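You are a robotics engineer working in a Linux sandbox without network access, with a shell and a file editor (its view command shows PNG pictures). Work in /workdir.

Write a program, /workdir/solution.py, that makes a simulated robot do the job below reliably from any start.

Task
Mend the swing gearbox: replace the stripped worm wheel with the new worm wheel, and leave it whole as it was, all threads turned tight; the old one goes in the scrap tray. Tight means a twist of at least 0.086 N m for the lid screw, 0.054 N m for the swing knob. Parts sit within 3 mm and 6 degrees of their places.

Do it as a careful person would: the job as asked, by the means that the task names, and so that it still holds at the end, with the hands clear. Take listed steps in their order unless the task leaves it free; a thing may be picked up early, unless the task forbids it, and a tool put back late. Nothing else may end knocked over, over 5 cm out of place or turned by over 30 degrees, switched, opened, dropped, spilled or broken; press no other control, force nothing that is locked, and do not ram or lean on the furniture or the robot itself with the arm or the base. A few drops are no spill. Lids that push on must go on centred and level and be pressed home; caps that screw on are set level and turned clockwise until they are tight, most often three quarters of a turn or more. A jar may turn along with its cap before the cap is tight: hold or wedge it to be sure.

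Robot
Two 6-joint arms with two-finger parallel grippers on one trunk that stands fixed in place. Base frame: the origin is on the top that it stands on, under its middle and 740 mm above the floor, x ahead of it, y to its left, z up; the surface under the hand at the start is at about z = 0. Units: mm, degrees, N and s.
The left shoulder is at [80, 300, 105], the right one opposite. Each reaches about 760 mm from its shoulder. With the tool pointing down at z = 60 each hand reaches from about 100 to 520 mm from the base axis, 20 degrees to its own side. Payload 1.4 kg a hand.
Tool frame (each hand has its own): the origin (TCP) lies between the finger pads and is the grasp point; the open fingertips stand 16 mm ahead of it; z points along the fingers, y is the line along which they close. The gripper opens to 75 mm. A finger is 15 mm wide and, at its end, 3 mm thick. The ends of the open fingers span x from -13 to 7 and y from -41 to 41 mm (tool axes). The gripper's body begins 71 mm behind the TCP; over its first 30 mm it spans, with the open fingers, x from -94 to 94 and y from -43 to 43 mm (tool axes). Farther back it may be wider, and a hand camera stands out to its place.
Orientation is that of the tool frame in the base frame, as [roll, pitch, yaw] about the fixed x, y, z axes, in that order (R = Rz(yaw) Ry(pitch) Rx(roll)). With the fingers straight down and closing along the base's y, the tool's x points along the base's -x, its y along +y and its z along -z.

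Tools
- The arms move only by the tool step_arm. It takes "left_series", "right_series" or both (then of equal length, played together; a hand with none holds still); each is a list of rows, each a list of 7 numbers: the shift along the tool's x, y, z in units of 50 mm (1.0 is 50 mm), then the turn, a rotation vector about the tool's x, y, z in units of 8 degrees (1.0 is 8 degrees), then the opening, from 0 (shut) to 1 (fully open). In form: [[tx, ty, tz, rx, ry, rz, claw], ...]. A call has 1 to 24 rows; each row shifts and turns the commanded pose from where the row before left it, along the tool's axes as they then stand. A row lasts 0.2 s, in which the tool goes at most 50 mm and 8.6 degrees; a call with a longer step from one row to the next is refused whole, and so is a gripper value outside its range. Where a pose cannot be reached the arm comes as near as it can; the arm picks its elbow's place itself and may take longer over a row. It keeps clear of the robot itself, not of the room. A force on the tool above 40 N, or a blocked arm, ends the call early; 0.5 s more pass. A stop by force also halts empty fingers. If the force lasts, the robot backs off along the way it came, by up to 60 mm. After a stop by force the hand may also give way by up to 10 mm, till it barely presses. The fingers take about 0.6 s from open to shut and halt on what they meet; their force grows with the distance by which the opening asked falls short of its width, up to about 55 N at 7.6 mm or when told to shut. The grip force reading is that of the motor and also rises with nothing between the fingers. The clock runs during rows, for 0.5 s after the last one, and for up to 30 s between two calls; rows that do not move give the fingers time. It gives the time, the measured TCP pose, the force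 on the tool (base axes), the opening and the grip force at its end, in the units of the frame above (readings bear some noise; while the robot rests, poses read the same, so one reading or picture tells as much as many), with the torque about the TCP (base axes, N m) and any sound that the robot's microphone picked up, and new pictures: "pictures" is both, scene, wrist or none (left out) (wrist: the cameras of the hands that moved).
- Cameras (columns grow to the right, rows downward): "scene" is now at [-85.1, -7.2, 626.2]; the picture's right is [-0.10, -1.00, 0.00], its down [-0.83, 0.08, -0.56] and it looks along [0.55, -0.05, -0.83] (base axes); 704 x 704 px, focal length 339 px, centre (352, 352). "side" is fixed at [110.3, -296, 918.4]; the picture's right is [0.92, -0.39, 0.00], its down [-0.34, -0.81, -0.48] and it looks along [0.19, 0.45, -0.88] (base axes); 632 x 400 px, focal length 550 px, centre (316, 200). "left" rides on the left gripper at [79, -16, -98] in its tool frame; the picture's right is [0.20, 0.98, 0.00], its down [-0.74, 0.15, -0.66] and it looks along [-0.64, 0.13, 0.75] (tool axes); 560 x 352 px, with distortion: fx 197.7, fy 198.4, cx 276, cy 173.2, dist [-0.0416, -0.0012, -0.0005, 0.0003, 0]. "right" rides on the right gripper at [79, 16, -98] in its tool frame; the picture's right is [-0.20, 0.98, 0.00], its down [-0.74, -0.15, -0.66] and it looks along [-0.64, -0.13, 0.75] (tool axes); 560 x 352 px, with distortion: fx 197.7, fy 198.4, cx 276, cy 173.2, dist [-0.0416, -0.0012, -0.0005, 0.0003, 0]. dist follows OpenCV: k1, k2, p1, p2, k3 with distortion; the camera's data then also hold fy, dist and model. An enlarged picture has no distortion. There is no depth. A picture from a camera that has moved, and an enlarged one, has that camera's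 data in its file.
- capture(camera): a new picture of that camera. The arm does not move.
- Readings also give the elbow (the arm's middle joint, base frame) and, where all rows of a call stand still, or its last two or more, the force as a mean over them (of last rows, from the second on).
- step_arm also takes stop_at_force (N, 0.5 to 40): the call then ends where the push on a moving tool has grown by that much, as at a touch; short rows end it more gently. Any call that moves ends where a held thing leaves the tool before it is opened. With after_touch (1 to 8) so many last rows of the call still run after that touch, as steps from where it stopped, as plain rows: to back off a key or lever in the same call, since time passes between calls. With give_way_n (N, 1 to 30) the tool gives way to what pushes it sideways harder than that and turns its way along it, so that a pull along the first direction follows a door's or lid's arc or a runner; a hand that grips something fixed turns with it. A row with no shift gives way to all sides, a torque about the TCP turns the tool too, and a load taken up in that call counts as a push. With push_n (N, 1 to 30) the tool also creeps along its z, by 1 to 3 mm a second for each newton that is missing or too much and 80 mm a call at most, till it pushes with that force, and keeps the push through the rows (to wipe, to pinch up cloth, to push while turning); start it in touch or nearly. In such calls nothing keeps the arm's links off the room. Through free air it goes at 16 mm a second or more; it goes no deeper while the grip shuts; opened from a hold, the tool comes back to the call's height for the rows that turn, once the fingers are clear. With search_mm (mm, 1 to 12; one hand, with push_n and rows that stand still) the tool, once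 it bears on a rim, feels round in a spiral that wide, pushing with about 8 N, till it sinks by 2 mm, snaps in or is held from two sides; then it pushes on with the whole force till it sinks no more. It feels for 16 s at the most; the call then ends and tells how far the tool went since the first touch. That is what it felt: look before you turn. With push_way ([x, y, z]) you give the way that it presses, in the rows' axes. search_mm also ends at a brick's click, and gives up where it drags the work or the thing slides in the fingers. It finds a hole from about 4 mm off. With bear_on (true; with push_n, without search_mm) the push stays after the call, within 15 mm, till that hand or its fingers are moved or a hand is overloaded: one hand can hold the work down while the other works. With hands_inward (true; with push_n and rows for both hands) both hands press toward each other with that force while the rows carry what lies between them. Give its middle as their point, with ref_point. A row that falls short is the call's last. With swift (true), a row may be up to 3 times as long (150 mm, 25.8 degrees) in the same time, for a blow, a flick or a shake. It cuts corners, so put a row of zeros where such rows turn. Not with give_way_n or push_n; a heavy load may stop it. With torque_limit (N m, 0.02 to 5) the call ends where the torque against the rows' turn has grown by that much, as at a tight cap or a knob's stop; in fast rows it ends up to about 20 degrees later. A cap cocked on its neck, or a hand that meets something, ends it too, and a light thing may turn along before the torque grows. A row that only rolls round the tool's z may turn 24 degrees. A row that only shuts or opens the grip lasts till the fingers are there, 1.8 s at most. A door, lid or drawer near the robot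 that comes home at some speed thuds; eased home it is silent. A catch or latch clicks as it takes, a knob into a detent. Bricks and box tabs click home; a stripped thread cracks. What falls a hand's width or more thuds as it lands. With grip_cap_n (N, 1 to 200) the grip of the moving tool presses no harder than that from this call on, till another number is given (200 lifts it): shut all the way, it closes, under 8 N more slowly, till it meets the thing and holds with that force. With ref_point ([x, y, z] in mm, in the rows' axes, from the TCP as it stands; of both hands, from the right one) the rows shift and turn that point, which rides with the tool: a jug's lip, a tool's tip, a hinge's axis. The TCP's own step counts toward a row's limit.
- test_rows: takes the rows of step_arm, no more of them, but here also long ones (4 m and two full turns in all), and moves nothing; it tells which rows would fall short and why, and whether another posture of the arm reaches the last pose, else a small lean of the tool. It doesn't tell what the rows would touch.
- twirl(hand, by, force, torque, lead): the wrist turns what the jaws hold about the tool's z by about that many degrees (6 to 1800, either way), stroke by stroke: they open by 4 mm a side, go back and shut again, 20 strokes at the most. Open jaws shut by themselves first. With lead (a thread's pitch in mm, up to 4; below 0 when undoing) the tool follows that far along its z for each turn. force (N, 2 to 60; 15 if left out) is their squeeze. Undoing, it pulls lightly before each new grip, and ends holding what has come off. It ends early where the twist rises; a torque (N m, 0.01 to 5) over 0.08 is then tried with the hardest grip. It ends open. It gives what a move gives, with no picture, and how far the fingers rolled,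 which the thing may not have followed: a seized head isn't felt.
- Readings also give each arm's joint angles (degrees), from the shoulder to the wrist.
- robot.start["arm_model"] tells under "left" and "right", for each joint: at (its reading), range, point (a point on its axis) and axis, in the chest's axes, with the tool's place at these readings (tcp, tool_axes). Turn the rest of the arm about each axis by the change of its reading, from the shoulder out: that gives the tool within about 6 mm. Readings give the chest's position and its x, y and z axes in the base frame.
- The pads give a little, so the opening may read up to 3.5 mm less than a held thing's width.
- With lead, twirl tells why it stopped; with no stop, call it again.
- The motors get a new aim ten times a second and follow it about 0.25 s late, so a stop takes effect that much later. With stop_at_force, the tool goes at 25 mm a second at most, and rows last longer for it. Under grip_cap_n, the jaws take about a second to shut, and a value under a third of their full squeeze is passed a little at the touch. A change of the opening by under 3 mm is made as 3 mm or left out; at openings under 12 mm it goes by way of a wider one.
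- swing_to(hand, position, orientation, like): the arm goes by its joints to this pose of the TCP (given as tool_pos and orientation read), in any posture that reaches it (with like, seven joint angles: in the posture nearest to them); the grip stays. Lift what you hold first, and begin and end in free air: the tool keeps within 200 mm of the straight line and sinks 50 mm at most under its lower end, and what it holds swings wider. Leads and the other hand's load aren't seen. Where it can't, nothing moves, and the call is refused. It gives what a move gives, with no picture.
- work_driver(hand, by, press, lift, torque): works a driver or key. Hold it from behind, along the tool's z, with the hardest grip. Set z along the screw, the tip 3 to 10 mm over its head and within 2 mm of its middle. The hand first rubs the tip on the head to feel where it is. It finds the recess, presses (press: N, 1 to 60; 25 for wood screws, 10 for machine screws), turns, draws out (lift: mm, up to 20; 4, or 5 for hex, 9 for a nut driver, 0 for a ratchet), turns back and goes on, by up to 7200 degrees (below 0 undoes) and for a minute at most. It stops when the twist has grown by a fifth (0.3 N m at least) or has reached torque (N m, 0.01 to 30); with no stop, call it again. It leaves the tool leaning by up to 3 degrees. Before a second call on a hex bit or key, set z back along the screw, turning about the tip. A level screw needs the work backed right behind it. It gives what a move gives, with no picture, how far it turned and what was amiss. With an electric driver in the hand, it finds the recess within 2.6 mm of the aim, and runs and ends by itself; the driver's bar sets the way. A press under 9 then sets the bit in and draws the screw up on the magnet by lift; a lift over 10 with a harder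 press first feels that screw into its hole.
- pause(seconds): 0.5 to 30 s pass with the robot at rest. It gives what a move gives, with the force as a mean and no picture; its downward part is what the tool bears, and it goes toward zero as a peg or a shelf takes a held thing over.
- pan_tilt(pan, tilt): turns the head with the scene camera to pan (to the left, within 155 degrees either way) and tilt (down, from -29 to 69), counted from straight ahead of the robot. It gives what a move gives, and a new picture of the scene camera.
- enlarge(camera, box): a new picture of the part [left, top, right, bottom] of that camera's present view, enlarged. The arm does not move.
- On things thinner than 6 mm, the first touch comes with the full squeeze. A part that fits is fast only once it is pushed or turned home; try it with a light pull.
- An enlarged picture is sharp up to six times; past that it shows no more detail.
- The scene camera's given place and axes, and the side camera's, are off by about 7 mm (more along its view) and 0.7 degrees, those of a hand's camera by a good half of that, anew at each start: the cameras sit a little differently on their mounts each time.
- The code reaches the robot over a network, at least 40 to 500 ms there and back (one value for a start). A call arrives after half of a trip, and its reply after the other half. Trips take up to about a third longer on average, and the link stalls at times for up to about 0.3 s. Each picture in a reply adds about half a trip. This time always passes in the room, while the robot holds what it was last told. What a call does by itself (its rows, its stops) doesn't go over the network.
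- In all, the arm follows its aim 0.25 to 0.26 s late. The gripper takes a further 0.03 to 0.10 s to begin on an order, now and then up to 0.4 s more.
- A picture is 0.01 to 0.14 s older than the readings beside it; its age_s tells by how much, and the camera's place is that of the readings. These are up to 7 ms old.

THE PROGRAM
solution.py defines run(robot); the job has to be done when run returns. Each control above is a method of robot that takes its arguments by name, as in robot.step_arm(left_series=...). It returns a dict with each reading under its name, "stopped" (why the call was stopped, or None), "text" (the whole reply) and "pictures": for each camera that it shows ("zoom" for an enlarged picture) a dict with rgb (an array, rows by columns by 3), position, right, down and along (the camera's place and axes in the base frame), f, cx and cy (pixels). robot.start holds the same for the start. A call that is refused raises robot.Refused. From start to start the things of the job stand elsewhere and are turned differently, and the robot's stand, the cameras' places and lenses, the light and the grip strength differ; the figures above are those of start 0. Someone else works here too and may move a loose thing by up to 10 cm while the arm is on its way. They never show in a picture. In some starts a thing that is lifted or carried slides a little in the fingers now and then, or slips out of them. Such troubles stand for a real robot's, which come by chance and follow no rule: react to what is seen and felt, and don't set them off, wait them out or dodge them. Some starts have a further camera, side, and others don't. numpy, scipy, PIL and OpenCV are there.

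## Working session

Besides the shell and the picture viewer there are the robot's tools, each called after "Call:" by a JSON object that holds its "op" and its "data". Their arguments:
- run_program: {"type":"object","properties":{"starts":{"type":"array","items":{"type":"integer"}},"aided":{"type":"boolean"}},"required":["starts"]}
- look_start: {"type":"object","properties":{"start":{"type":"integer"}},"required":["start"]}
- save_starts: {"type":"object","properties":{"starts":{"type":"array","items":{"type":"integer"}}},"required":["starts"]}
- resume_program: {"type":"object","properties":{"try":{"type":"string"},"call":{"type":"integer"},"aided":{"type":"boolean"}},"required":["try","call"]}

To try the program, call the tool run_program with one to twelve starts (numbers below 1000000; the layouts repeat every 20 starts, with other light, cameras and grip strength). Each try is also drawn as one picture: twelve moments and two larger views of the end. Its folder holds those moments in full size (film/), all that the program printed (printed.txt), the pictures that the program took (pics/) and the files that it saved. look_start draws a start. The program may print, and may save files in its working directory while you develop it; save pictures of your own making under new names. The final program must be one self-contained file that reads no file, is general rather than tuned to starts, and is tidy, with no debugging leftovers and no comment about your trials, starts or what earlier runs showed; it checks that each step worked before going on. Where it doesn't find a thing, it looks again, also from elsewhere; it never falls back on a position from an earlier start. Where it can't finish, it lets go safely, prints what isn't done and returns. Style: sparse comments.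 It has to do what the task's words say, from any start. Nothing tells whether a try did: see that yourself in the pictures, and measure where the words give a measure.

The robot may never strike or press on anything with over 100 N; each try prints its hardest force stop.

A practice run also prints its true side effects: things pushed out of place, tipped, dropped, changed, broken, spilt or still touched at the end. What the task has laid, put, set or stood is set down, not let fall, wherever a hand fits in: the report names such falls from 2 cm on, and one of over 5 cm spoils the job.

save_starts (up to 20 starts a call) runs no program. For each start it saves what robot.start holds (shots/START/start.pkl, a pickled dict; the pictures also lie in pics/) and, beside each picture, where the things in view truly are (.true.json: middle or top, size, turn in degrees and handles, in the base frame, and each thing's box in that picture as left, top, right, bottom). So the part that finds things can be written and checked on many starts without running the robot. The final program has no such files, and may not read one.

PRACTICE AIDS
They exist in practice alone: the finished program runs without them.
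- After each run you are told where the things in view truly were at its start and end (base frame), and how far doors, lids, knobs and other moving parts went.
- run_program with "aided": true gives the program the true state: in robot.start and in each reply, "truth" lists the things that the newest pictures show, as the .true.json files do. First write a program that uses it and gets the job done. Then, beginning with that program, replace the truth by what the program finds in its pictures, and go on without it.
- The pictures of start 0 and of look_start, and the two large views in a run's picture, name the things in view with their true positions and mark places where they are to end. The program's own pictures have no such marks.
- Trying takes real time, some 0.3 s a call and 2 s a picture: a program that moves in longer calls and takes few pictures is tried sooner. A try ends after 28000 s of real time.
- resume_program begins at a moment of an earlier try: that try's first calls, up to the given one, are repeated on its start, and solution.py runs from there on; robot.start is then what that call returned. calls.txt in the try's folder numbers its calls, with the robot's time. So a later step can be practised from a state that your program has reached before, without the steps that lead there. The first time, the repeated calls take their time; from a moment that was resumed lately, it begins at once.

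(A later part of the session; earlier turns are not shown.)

```bash
cd /workdir; for k in 0 1 9; do cat runs/042_start$k/log.txt | cut -c1-200; done; for k in 2 3 4 6 8 10 11 13 14; do echo "--- $k"; grep -h "TROUBLE\|>>\|FAILED" runs/042_start$k/log.txt | grep -v "torque grew" | cut -c1-220; done
```

```text
1 board 0.89
3 spot scrap tray [94.8  63.28 11.99] lean [-0.07  0.07] yaw 142.7 0.43 | err [ 8.2 -0.3  0. ] y143 t0
3 FAILED the scrap tray isn't in sight
1 board 0.92
3 spot scrap tray [93.86 64.41 12.  ] lean [-0.06 -0.09] yaw 148.6 0.52 | err [ 9.2 -3.4 -0. ] y-31 t0
4 spot scrap tray [164.68  25.81  11.98] lean [ 0.05 -0.03] yaw 58.6 0.21 | err [-61.7  35.2   0. ] y-31 t0
4 FAILED the scrap tray isn't in sight
1 board 0.89
3 spot scrap tray [ 99.57 146.84  12.  ] lean [0. 0.] yaw 70.1 0.50 | err [ 1.4 -0.8 -0. ] y70 t0
3 FAILED the scrap tray isn't in sight
--- 2
--- 3
285    >> step_arm  the right forearm leant on something, up to 8 N
286    >> step_arm  the right forearm leant on something, up to 4 N
287    >> step_arm  the right forearm leant on something, up to 4 N
288    >> pause  the right forearm leant on something, up to 4 N
290    >> step_arm  the right forearm leant on something, up to 4 N
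291    >> pause  the right forearm leant on something, up to 4 N
293    >> step_arm  the right forearm leant on something, up to 5 N
294    >> step_arm  the right forearm leant on something, up to 5 N
295    >> pause  the right forearm leant on something, up to 5 N
297    >> step_arm  the right forearm leant on something, up to 5 N
298    >> pause  the right forearm leant on something, up to 5 N
301    >> step_arm  the right forearm leant on something, up to 5 N
302    >> swing_to  the right forearm leant on something, up to 5 N
303    >> pause  the right forearm leant on something, up to 5 N
306    >> step_arm  the right forearm leant on something, up to 5 N
307    >> pause  the right forearm leant on something, up to 5 N
309    >> step_arm  the right forearm leant on something, up to 6 N
310    >> step_arm  the right forearm leant on something, up to 6 N
311    >> pause  the right forearm leant on something, up to 6 N
313    >> step_arm  the right forearm leant on something, up to 6 N
314    >> step_arm  the right forearm leant on something, up to 6 N
315    >> pause  the right forearm leant on something, up to 6 N
316    >> step_arm  the right forearm leant on something, up to 6 N
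317    >> pause  the right forearm leant on something, up to 6 N
320    >> step_arm  the right forearm leant on something, up to 6 N
321    >> pause  the right forearm leant on something, up to 6 N
322    >> step_arm  the right forearm leant on something, up to 6 N
323    >> pause  the right forearm leant on something, up to 6 N
326    >> step_arm  the right forearm leant on something, up to 6 N
327    >> step_arm  the right forearm leant on something, up to 6 N
328    >> pause  the right forearm leant on something, up to 6 N
330 TROUBLE old_out the scrap tray isn't where it was
331    >> step_arm  the right forearm leant on something, up to 6 N
332    >> step_arm  the right forearm leant on something, up to 6 N
335    >> step_arm stopped in row 5 (left hand): the held thing left the tool; the commanded pose is now the measured one the right forearm leant on something, up to 6 N heard: thud
335 TROUBLE old_out the left arm was stopped (stopped in row 5 (left hand): the held thing left the tool; the commanded pose is now the measured one)
341 TROUBLE old_out the stripped worm wheel isn't in sight
341 FAILED gave up
--- 4
--- 6
296    >> step_arm  the right forearm leant on something, up to 14 N
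297    >> step_arm  the right forearm leant on something, up to 4 N
321    >> step_arm  the right forearm leant on something, up to 4 N
322    >> step_arm  the right forearm leant on something, up to 4 N
325    >> pause  the right forearm leant on something, up to 4 N
328    >> step_arm  the right forearm leant on something, up to 4 N
329    >> pause  the right forearm leant on something, up to 4 N
330    >> step_arm  the right forearm leant on something, up to 4 N
331    >> pause  the right forearm leant on something, up to 4 N
334    >> step_arm  the right forearm leant on something, up to 5 N
335    >> pause  the right forearm leant on something, up to 5 N
338    >> step_arm  the right forearm leant on something, up to 4 N
339    >> step_arm  the right forearm leant on something, up to 4 N
340    >> swing_to  the right forearm leant on something, up to 5 N
341    >> pause  the right forearm leant on something, up to 4 N
344    >> step_arm  the right forearm leant on something, up to 4 N
345    >> pause  the right forearm leant on something, up to 4 N
347    >> step_arm  the right forearm leant on something, up to 5 N
348    >> pause  the right forearm leant on something, up to 4 N
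349    >> step_arm  the right forearm leant on something, up to 4 N
350    >> swing_to  the right forearm leant on something, up to 5 N
351    >> step_arm  the right forearm leant on something, up to 5 N
352    >> pause  the right forearm leant on something, up to 4 N
355    >> step_arm  the right forearm leant on something, up to 5 N
356    >> step_arm  the right forearm leant on something, up to 5 N
357    >> swing_to  the right forearm leant on something, up to 5 N
358    >> pause  the right forearm leant on something, up to 5 N
361    >> step_arm  the right forearm leant on something, up to 5 N
362    >> pause  the right forearm leant on something, up to 5 N
365    >> step_arm  the right forearm leant on something, up to 5 N
366    >> step_arm  the right forearm leant on something, up to 5 N
367    >> pause  the right forearm leant on something, up to 5 N
369    >> step_arm  the right forearm leant on something, up to 5 N
370    >> step_arm  the right forearm leant on something, up to 5 N
371    >> step_arm  the right forearm leant on something, up to 5 N
372    >> swing_to  the right forearm leant on something, up to 5 N
373    >> pause  the right forearm leant on something, up to 5 N
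377    >> step_arm  the right forearm leant on something, up to 5 N
378    >> pause  the right forearm leant on something, up to 4 N
380    >> step_arm  the right forearm leant on something, up to 5 N
381    >> step_arm  the right forearm leant on something, up to 5 N
382    >> pause  the right forearm leant on something, up to 5 N
384    >> step_arm  the right forearm leant on something, up to 5 N
385    >> pause  the right forearm leant on something, up to 4 N
386    >> step_arm  the right forearm leant on something, up to 5 N
387    >> pause  the right forearm leant on something, up to 4 N
388    >> step_arm  the right forearm leant on something, up to 5 N
389    >> swing_to  the right forearm leant on something, up to 5 N
390    >> step_arm  the right forearm leant on something, up to 5 N
391    >> pause  the right forearm leant on something, up to 5 N
395    >> step_arm  the right forearm leant on something, up to 5 N
396    >> step_arm  the right forearm leant on something, up to 5 N
397    >> step_arm  the right forearm leant on something, up to 5 N
712    >> step_arm  the right forearm leant on something, up to 7 N
--- 8
281    >> step_arm stopped in row 6 (right hand): the arm was blocked; the commanded pose is now the measured one the right forearm leant on something, up to 14 N stops so far: 1
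281 TROUBLE old_out the right arm was stopped (stopped in row 6 (right hand): the arm was blocked; the commanded pose is now the measured one)
282    >> step_arm  the right forearm leant on something, up to 6 N stops so far: 1
283    >> step_arm  the right forearm leant on something, up to 4 N stops so far: 1
284    >> step_arm  the right forearm leant on something, up to 5 N stops so far: 1
285    >> pause  the right forearm leant on something, up to 5 N stops so far: 1
287    >> step_arm  the right forearm leant on something, up to 5 N stops so far: 1
288    >> pause  the right forearm leant on something, up to 5 N stops so far: 1
291    >> step_arm  the right forearm leant on something, up to 5 N stops so far: 1
292    >> swing_to  the right forearm leant on something, up to 5 N stops so far: 1
293    >> pause  the right forearm leant on something, up to 6 N stops so far: 1
296    >> step_arm  the right forearm leant on something, up to 6 N stops so far: 1
297    >> pause  the right forearm leant on something, up to 6 N stops so far: 1
299    >> step_arm  the right forearm leant on something, up to 6 N stops so far: 1
300    >> step_arm  the right forearm leant on something, up to 6 N stops so far: 1
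301    >> pause  the right forearm leant on something, up to 6 N stops so far: 1
303    >> step_arm  the right forearm leant on something, up to 6 N stops so far: 1
304    >> step_arm  the right forearm leant on something, up to 6 N stops so far: 1
305    >> pause  the right forearm leant on something, up to 6 N stops so far: 1
306    >> step_arm  the right forearm leant on something, up to 6 N stops so far: 1
307    >> pause  the right forearm leant on something, up to 6 N stops so far: 1
310    >> step_arm  the right forearm leant on something, up to 6 N stops so far: 1
311    >> pause  the right forearm leant on something, up to 6 N stops so far: 1
312    >> step_arm  the right forearm leant on something, up to 6 N stops so far: 1
313    >> pause  the right forearm leant on something, up to 6 N stops so far: 1
316    >> step_arm  the right forearm leant on something, up to 6 N stops so far: 1
317    >> pause  the right forearm leant on something, up to 6 N stops so far: 1
320    >> step_arm  the right forearm leant on something, up to 6 N stops so far: 1
321    >> step_arm  the right forearm leant on something, up to 6 N stops so far: 1
322    >> swing_to  the right forearm leant on something, up to 6 N stops so far: 1
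323    >> pause  the right forearm leant on something, up to 6 N stops so far: 1
326    >> step_arm  the right forearm leant on something, up to 6 N stops so far: 1
327    >> pause  the right forearm leant on something, up to 6 N stops so far: 1
329    >> step_arm  the right forearm leant on something, up to 6 N stops so far: 1
330    >> pause  the right forearm leant on something, up to 6 N stops so far: 1
331    >> step_arm  the right forearm leant on something, up to 6 N stops so far: 1
332    >> swing_to  the right forearm leant on something, up to 6 N stops so far: 1
333    >> step_arm  the right forearm leant on something, up to 6 N stops so far: 1
334    >> pause  the right forearm leant on something, up to 6 N stops so far: 1
337    >> step_arm  the right forearm leant on something, up to 6 N stops so far: 1
338    >> step_arm  the right forearm leant on something, up to 6 N stops so far: 1
339    >> step_arm  the right forearm leant on something, up to 6 N stops so far: 1
340    >> swing_to  stops so far: 1
341    >> pause  stops so far: 1
344    >> step_arm  stops so far: 1
345    >> pause  stops so far: 1
348    >> step_arm  stops so far: 1
349    >> step_arm  stops so far: 1
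350    >> step_arm  stops so far: 1
351    >> swing_to  stops so far: 1
352    >> pause  stops so far: 1
356    >> step_arm  stops so far: 1
357    >> pause  stops so far: 1
359    >> step_arm  stops so far: 1
360    >> pause  stops so far: 1
361    >> step_arm  stops so far: 1
362    >> pause  stops so far: 1
363    >> step_arm  stops so far: 1
364    >> swing_to  stops so far: 1
365    >> step_arm  stops so far: 1
366    >> pause  stops so far: 1
370    >> step_arm  stops so far: 1
371    >> step_arm  stops so far: 1
372    >> swing_to  stops so far: 1
373    >> pause  stops so far: 1
376    >> step_arm  stops so far: 1
377    >> pause  stops so far: 1
380    >> step_arm  stops so far: 1
381    >> step_arm  stops so far: 1
382    >> step_arm  stops so far: 1
383    >> swing_to  stops so far: 1
384    >> pause  stops so far: 1
388    >> step_arm  stops so far: 1
389    >> pause  stops so far: 1
393    >> step_arm  stops so far: 1
394    >> pause  stops so far: 1
396    >> step_arm  stops so far: 1
397    >> step_arm  stops so far: 1
398    >> pause  stops so far: 1
400    >> step_arm  stops so far: 1
401    >> pause  stops so far: 1
403    >> step_arm  stops so far: 1
404    >> pause  stops so far: 1
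405    >> step_arm  stops so far: 1
406    >> swing_to  stops so far: 1
407    >> step_arm  stops so far: 1
408    >> step_arm  stops so far: 1
409    >> swing_to  stops so far: 1
410    >> pause  stops so far: 1
413    >> step_arm  stops so far: 1
414    >> pause  stops so far: 1
416    >> step_arm  stops so far: 1
417    >> step_arm  stops so far: 1
418    >> step_arm  stops so far: 1
420    >> step_arm  stops so far: 1
421    >> swing_to  stops so far: 1
422    >> step_arm  stops so far: 1
423    >> step_arm  stops so far: 1
424    >> pause  stops so far: 1
425    >> step_arm  stops so far: 1
426    >> step_arm  stops so far: 1
427    >> step_arm  stops so far: 1
429    >> step_arm  stops so far: 1
430    >> swing_to  stops so far: 1
431    >> step_arm  stops so far: 1
432    >> step_arm  stops so far: 1
433    >> pause  stops so far: 1
434    >> step_arm  stops so far: 1
435    >> step_arm  stops so far: 1
436    >> step_arm  stops so far: 1
438    >> step_arm  stops so far: 1
439    >> swing_to  stops so far: 1
440    >> step_arm  stops so far: 1
441    >> step_arm  stops so far: 1
442    >> pause  stops so far: 1
443    >> step_arm  stops so far: 1
444    >> step_arm  stops so far: 1
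445    >> step_arm  stops so far: 1
447    >> step_arm  stops so far: 1
448    >> swing_to  stops so far: 1
449    >> step_arm  stops so far: 1
450    >> step_arm  stops so far: 1
451    >> pause  stops so far: 1
452    >> step_arm  stops so far: 1
453    >> step_arm  stops so far: 1
454    >> step_arm  stops so far: 1
456    >> step_arm  stops so far: 1
457    >> swing_to  stops so far: 1
458    >> step_arm  stops so far: 1
459    >> step_arm  stops so far: 1
460    >> pause  stops so far: 1
461    >> step_arm  stops so far: 1
462    >> step_arm  stops so far: 1
463    >> step_arm  stops so far: 1
465    >> step_arm  stops so far: 1
466    >> swing_to  stops so far: 1
467    >> step_arm  stops so far: 1
468    >> step_arm  stops so far: 1
469    >> pause  stops so far: 1
470    >> step_arm  stops so far: 1
471    >> step_arm  stops so far: 1
472    >> step_arm  stops so far: 1
474    >> step_arm  stops so far: 1
475    >> swing_to  stops so far: 1
476    >> step_arm  stops so far: 1
477    >> step_arm  stops so far: 1
478    >> pause  stops so far: 1
479    >> step_arm  stops so far: 1
480    >> step_arm  stops so far: 1
481    >> step_arm  stops so far: 1
483    >> step_arm  stops so far: 1
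484    >> swing_to  stops so far: 1
485    >> step_arm  stops so far: 1
486    >> step_arm  stops so far: 1
487    >> pause  stops so far: 1
488    >> step_arm  stops so far: 1
491    >> step_arm  stops so far: 1
492    >> swing_to  stops so far: 1
493    >> step_arm  stops so far: 1
494    >> step_arm  stops so far: 1
495    >> pause  stops so far: 1
496    >> step_arm  stops so far: 1
499    >> step_arm  stops so far: 1
500    >> swing_to  stops so far: 1
501    >> step_arm  stops so far: 1
502    >> pause  stops so far: 1
506    >> step_arm  stops so far: 1
507    >> swing_to  stops so far: 1
508    >> pause  stops so far: 1
511    >> step_arm  stops so far: 1
512    >> pause  stops so far: 1
515    >> step_arm  stops so far: 1
516    >> step_arm  stops so far: 1
517    >> pause  stops so far: 1
519    >> step_arm  stops so far: 1
520    >> step_arm  stops so far: 1
521    >> step_arm  stops so far: 1
522    >> swing_to  stops so far: 1
523    >> pause  stops so far: 1
527    >> step_arm  stops so far: 1
528    >> pause  stops so far: 1
530    >> step_arm  stops so far: 1
531    >> pause  stops so far: 1
532    >> step_arm  stops so far: 1
533    >> step_arm  stops so far: 1
535    >> step_arm  stops so far: 1
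536    >> swing_to  stops so far: 1
537    >> step_arm  stops so far: 1
538    >> step_arm  stops so far: 1
539    >> pause  stops so far: 1
540    >> step_arm  stops so far: 1
541    >> step_arm  stops so far: 1
542    >> step_arm  stops so far: 1
544    >> step_arm  stops so far: 1
545    >> swing_to  stops so far: 1
546    >> step_arm  stops so far: 1
547    >> step_arm  stops so far: 1
548    >> pause  stops so far: 1
549    >> step_arm  stops so far: 1
550    >> step_arm  stops so far: 1
551    >> step_arm  stops so far: 1
553    >> step_arm  stops so far: 1
554    >> swing_to  stops so far: 1
555    >> step_arm  stops so far: 1
556    >> step_arm  stops so far: 1
557    >> pause  stops so far: 1
558    >> step_arm  stops so far: 1
559    >> step_arm  stops so far: 1
560    >> step_arm  stops so far: 1
562    >> step_arm  stops so far: 1
563    >> swing_to  stops so far: 1
564    >> step_arm  stops so far: 1
565    >> step_arm  stops so far: 1
566    >> pause  stops so far: 1
567    >> step_arm  stops so far: 1
568    >> step_arm  stops so far: 1
569    >> step_arm  stops so far: 1
571    >> step_arm  stops so far: 1
572    >> swing_to  stops so far: 1
573    >> step_arm  stops so far: 1
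574    >> step_arm  stops so far: 1
575    >> pause  stops so far: 1
576    >> step_arm  stops so far: 1
577    >> step_arm  stops so far: 1
578    >> step_arm  stops so far: 1
580    >> step_arm  stops so far: 1
581    >> swing_to  stops so far: 1
582    >> step_arm  stops so far: 1
583    >> step_arm  stops so far: 1
584    >> pause  stops so far: 1
585    >> step_arm  stops so far: 1
586    >> step_arm  stops so far: 1
587    >> step_arm  stops so far: 1
589    >> step_arm  stops so far: 1
590    >> swing_to  stops so far: 1
591    >> step_arm  stops so far: 1
592    >> step_arm  stops so far: 1
593    >> pause  stops so far: 1
594    >> step_arm  stops so far: 1
595    >> step_arm  stops so far: 1
596    >> step_arm  stops so far: 1
598    >> step_arm  stops so far: 1
599    >> swing_to  stops so far: 1
600    >> step_arm  stops so far: 1
601    >> step_arm  stops so far: 1
602    >> pause  stops so far: 1
603    >> step_arm  stops so far: 1
604    >> step_arm  stops so far: 1
605    >> step_arm  stops so far: 1
607    >> step_arm  stops so far: 1
608    >> swing_to  stops so far: 1
609    >> step_arm  stops so far: 1
610    >> step_arm  stops so far: 1
611    >> pause  stops so far: 1
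612    >> step_arm  stops so far: 1
613    >> step_arm  stops so far: 1
614    >> step_arm  stops so far: 1
616    >> step_arm  stops so far: 1
617    >> swing_to  stops so far: 1
618    >> step_arm  stops so far: 1
619    >> step_arm  stops so far: 1
620    >> pause  stops so far: 1
621    >> step_arm  stops so far: 1
622    >> step_arm  stops so far: 1
623    >> step_arm  stops so far: 1
625    >> step_arm  stops so far: 1
626    >> swing_to  stops so far: 1
627    >> step_arm  stops so far: 1
628    >> step_arm  stops so far: 1
629    >> pause  stops so far: 1
630    >> step_arm  stops so far: 1
631    >> step_arm  stops so far: 1
632    >> step_arm  stops so far: 1
634    >> step_arm  stops so far: 1
635    >> swing_to  stops so far: 1
636    >> step_arm  stops so far: 1
637    >> step_arm  stops so far: 1
638    >> pause  stops so far: 1
639    >> step_arm  stops so far: 1
642    >> step_arm  stops so far: 1
643    >> swing_to  stops so far: 1
644    >> step_arm  stops so far: 1
645    >> step_arm  stops so far: 1
646    >> pause  stops so far: 1
647    >> step_arm  stops so far: 1
650    >> step_arm  stops so far: 1
651    >> swing_to  stops so far: 1
652    >> step_arm  stops so far: 1
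653    >> pause  stops so far: 1
657    >> step_arm stopped in row 20 (right hand): the arm was blocked (forearm on something outside); the commanded pose is now the measured one the right forearm leant on something, up to 40 N hardest press of base, tr
657 FAILED the right arm was stopped (stopped in row 20 (right hand): the arm was blocked (forearm on something outside); the commanded pose is now the measured one)
--- 10
343    >> step_arm  the right forearm leant on something, up to 7 N
526 TROUBLE knob_on the swing knob isn't where it was
528    >> step_arm stopped in row 8 (right hand): the arm was blocked; the commanded pose is now the measured one the right forearm leant on something, up to 13 N stops so far: 1
528 TROUBLE knob_on the right arm was stopped (stopped in row 8 (right hand): the arm was blocked; the commanded pose is now the measured one)
529    >> step_arm  the right forearm leant on something, up to 5 N stops so far: 1
534 TROUBLE knob_on the swing knob isn't in sight
534 FAILED gave up
--- 11
--- 13
356 TROUBLE new_in the new worm wheel isn't where it was
567 TROUBLE new_in the new worm wheel doesn't go over the spindle
747 TROUBLE new_in the new worm wheel doesn't go over the spindle
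747 FAILED gave up
--- 14
269 TROUBLE lid_off the lid doesn't come off the gearbox
```

```bash
cd /workdir && for k in 2 4 6 8 10 11 14; do echo "--- $k"; grep -h "tighten" runs/042_start$k/log.txt | awk '{print}' | sed -E 's/ +/ /g; s/\[[^]]*\] lean \[[^]]*\] yaw [-0-9.]+ //; s/\| err \[[^]]*\]//; s/^[0-9]+ tighten //; s/\[[-0-9.]+, [-0-9.]+, ([-0-9.]+)\]/T\1/' | awk '{printf "%s%s:%d %s %s; ", ($1==0?"\n":""), ($2=="True"?"STOP":""), $3, $5, $6}'; echo; done
```

```text
--- 2

:178 T0.08 y83; :178 T0.06 y-97; :178 T0.08 y84; :179 T0.08 y-97; :178 T0.1 y83; :178 T0.09 y-97; :178 T0.09 y83; :178 T0.17 y-96; STOP:10 T-0.11 y-106; STOP:12 T-0.05 y-107; 
:178 T0.08 y91; :178 T0.02 y-89; :178 T0.04 y91; :178 T0.04 y-88; :177 T0.04 y92; :178 T0.08 y-88; :178 T0.04 y93; :178 T0.03 y-87; :177 T0.04 y93; :178 T0.06 y-86; :178 T0.06 y93; :178 T0.17 y-86; STOP:7 T-0.12 y-90; STOP:4 T-0.13 y-90; 
--- 4

:178 T0.07 y88; :178 T0.09 y-92; :178 T0.09 y89; :178 T0.05 y-91; :178 T0.08 y90; :178 T0.08 y-90; :178 T0.11 y90; :177 T0.16 y-88; STOP:24 T-0.13 y-98; STOP:4 T-0.17 y-100; 
:178 T0.12 y87; :178 T0.07 y-93; :178 T0.04 y86; :178 T0.06 y-94; :178 T0.07 y86; :178 T0.05 y-94; :178 T0.09 y86; :178 T0.08 y-93; :179 T0.09 y84; :178 T0.08 y-95; :178 T0.07 y86; :178 T0.14 y-93; STOP:4 T-0.17 y-94; STOP:3 T-0.16 y-94; 
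--- 6

:178 T0.1 y94; :178 T0.07 y-85; :178 T0.07 y96; :178 T0.06 y-82; :179 T0.08 y98; :178 T0.07 y-81; :178 T0.08 y100; :178 T0.15 y-79; STOP:16 T-0.18 y-96; STOP:4 T-0.28 y-95; 
:178 T0.1 y88; :179 T0.07 y-92; :178 T0.1 y87; :180 T0.08 y-94; :178 T0.1 y87; :178 T0.08 y-93; :179 T0.1 y87; :180 T0.05 y-93; :178 T0.08 y88; :178 T0.07 y-91; :178 T0.08 y89; :178 T0.2 y-91; STOP:5 T-0.16 y-92; STOP:4 T-0.15 y-92; 
--- 8

:178 T0.09 y87; :178 T0.07 y-93; :178 T0.08 y88; :178 T0.06 y-91; :178 T0.07 y90; :178 T0.11 y-89; :178 T0.1 y92; :178 T0.14 y-86; STOP:20 T-0.12 y-99; STOP:3 T-0.19 y-100; 
:179 T0.05 y85; :178 T0.03 y-94; :178 T0.06 y87; :178 T0.08 y-93; :178 T0.07 y87; :178 T0.06 y-92; :178 T0.05 y89; :178 T0.09 y-90; :178 T0.09 y90; :179 T0.12 y-90; :178 T0.09 y91; :178 T0.18 y-89; STOP:8 T-0.12 y-95; STOP:2 T-0.07 y-95; 
--- 10

:178 T0.04 y68; :178 T0.06 y-111; :178 T0.07 y69; :178 T0.1 y-110; :178 T0.12 y70; :177 T0.04 y-109; :177 T0.06 y72; :177 T0.26 y-106; STOP:3 T-0.19 y-110; STOP:4 T-0.17 y-111; 
--- 11

:178 T0.04 y92; :178 T0.11 y-88; :178 T0.06 y93; :178 T0.09 y-87; :178 T0.06 y94; :178 T0.11 y-85; :178 T0.1 y94; :177 T0.19 y-85; STOP:11 T-0.16 y-96; STOP:13 T-0.1 y-97; 
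:178 T0.1 y88; :178 T0.09 y-91; :178 T0.03 y89; :178 T0.08 y-90; :178 T0.07 y91; :178 T0.08 y-89; :178 T0.07 y92; :178 T0.04 y-87; :178 T0.06 y93; :178 T0.08 y-86; :178 T0.08 y95; :178 T0.15 y-84; STOP:13 T-0.12 y-93; STOP:3 T-0.16 y-92; 
--- 14

:178 T0.07 y-157; :178 T0.07 y23; :179 T0.07 y-157; :178 T0.04 y23; :178 T0.03 y-157; :178 T0.04 y23; :178 T0.11 y-157; :177 T0.17 y24; STOP:21 T-0.11 y17; STOP:3 T-0.18 y14; 
:178 T0.07 y90; :178 T0.05 y-90; :178 T0.04 y90; :178 T0.04 y-89; :178 T0.05 y91; :179 T0.07 y-89; :178 T0.06 y91; :179 T0.05 y-90; :178 T0.07 y91; :178 T0.05 y-89; :178 T0.08 y92; :177 T0.11 y-88; STOP:5 T-0.09 y-91; STOP:2 T-0.19 y-91; 
```

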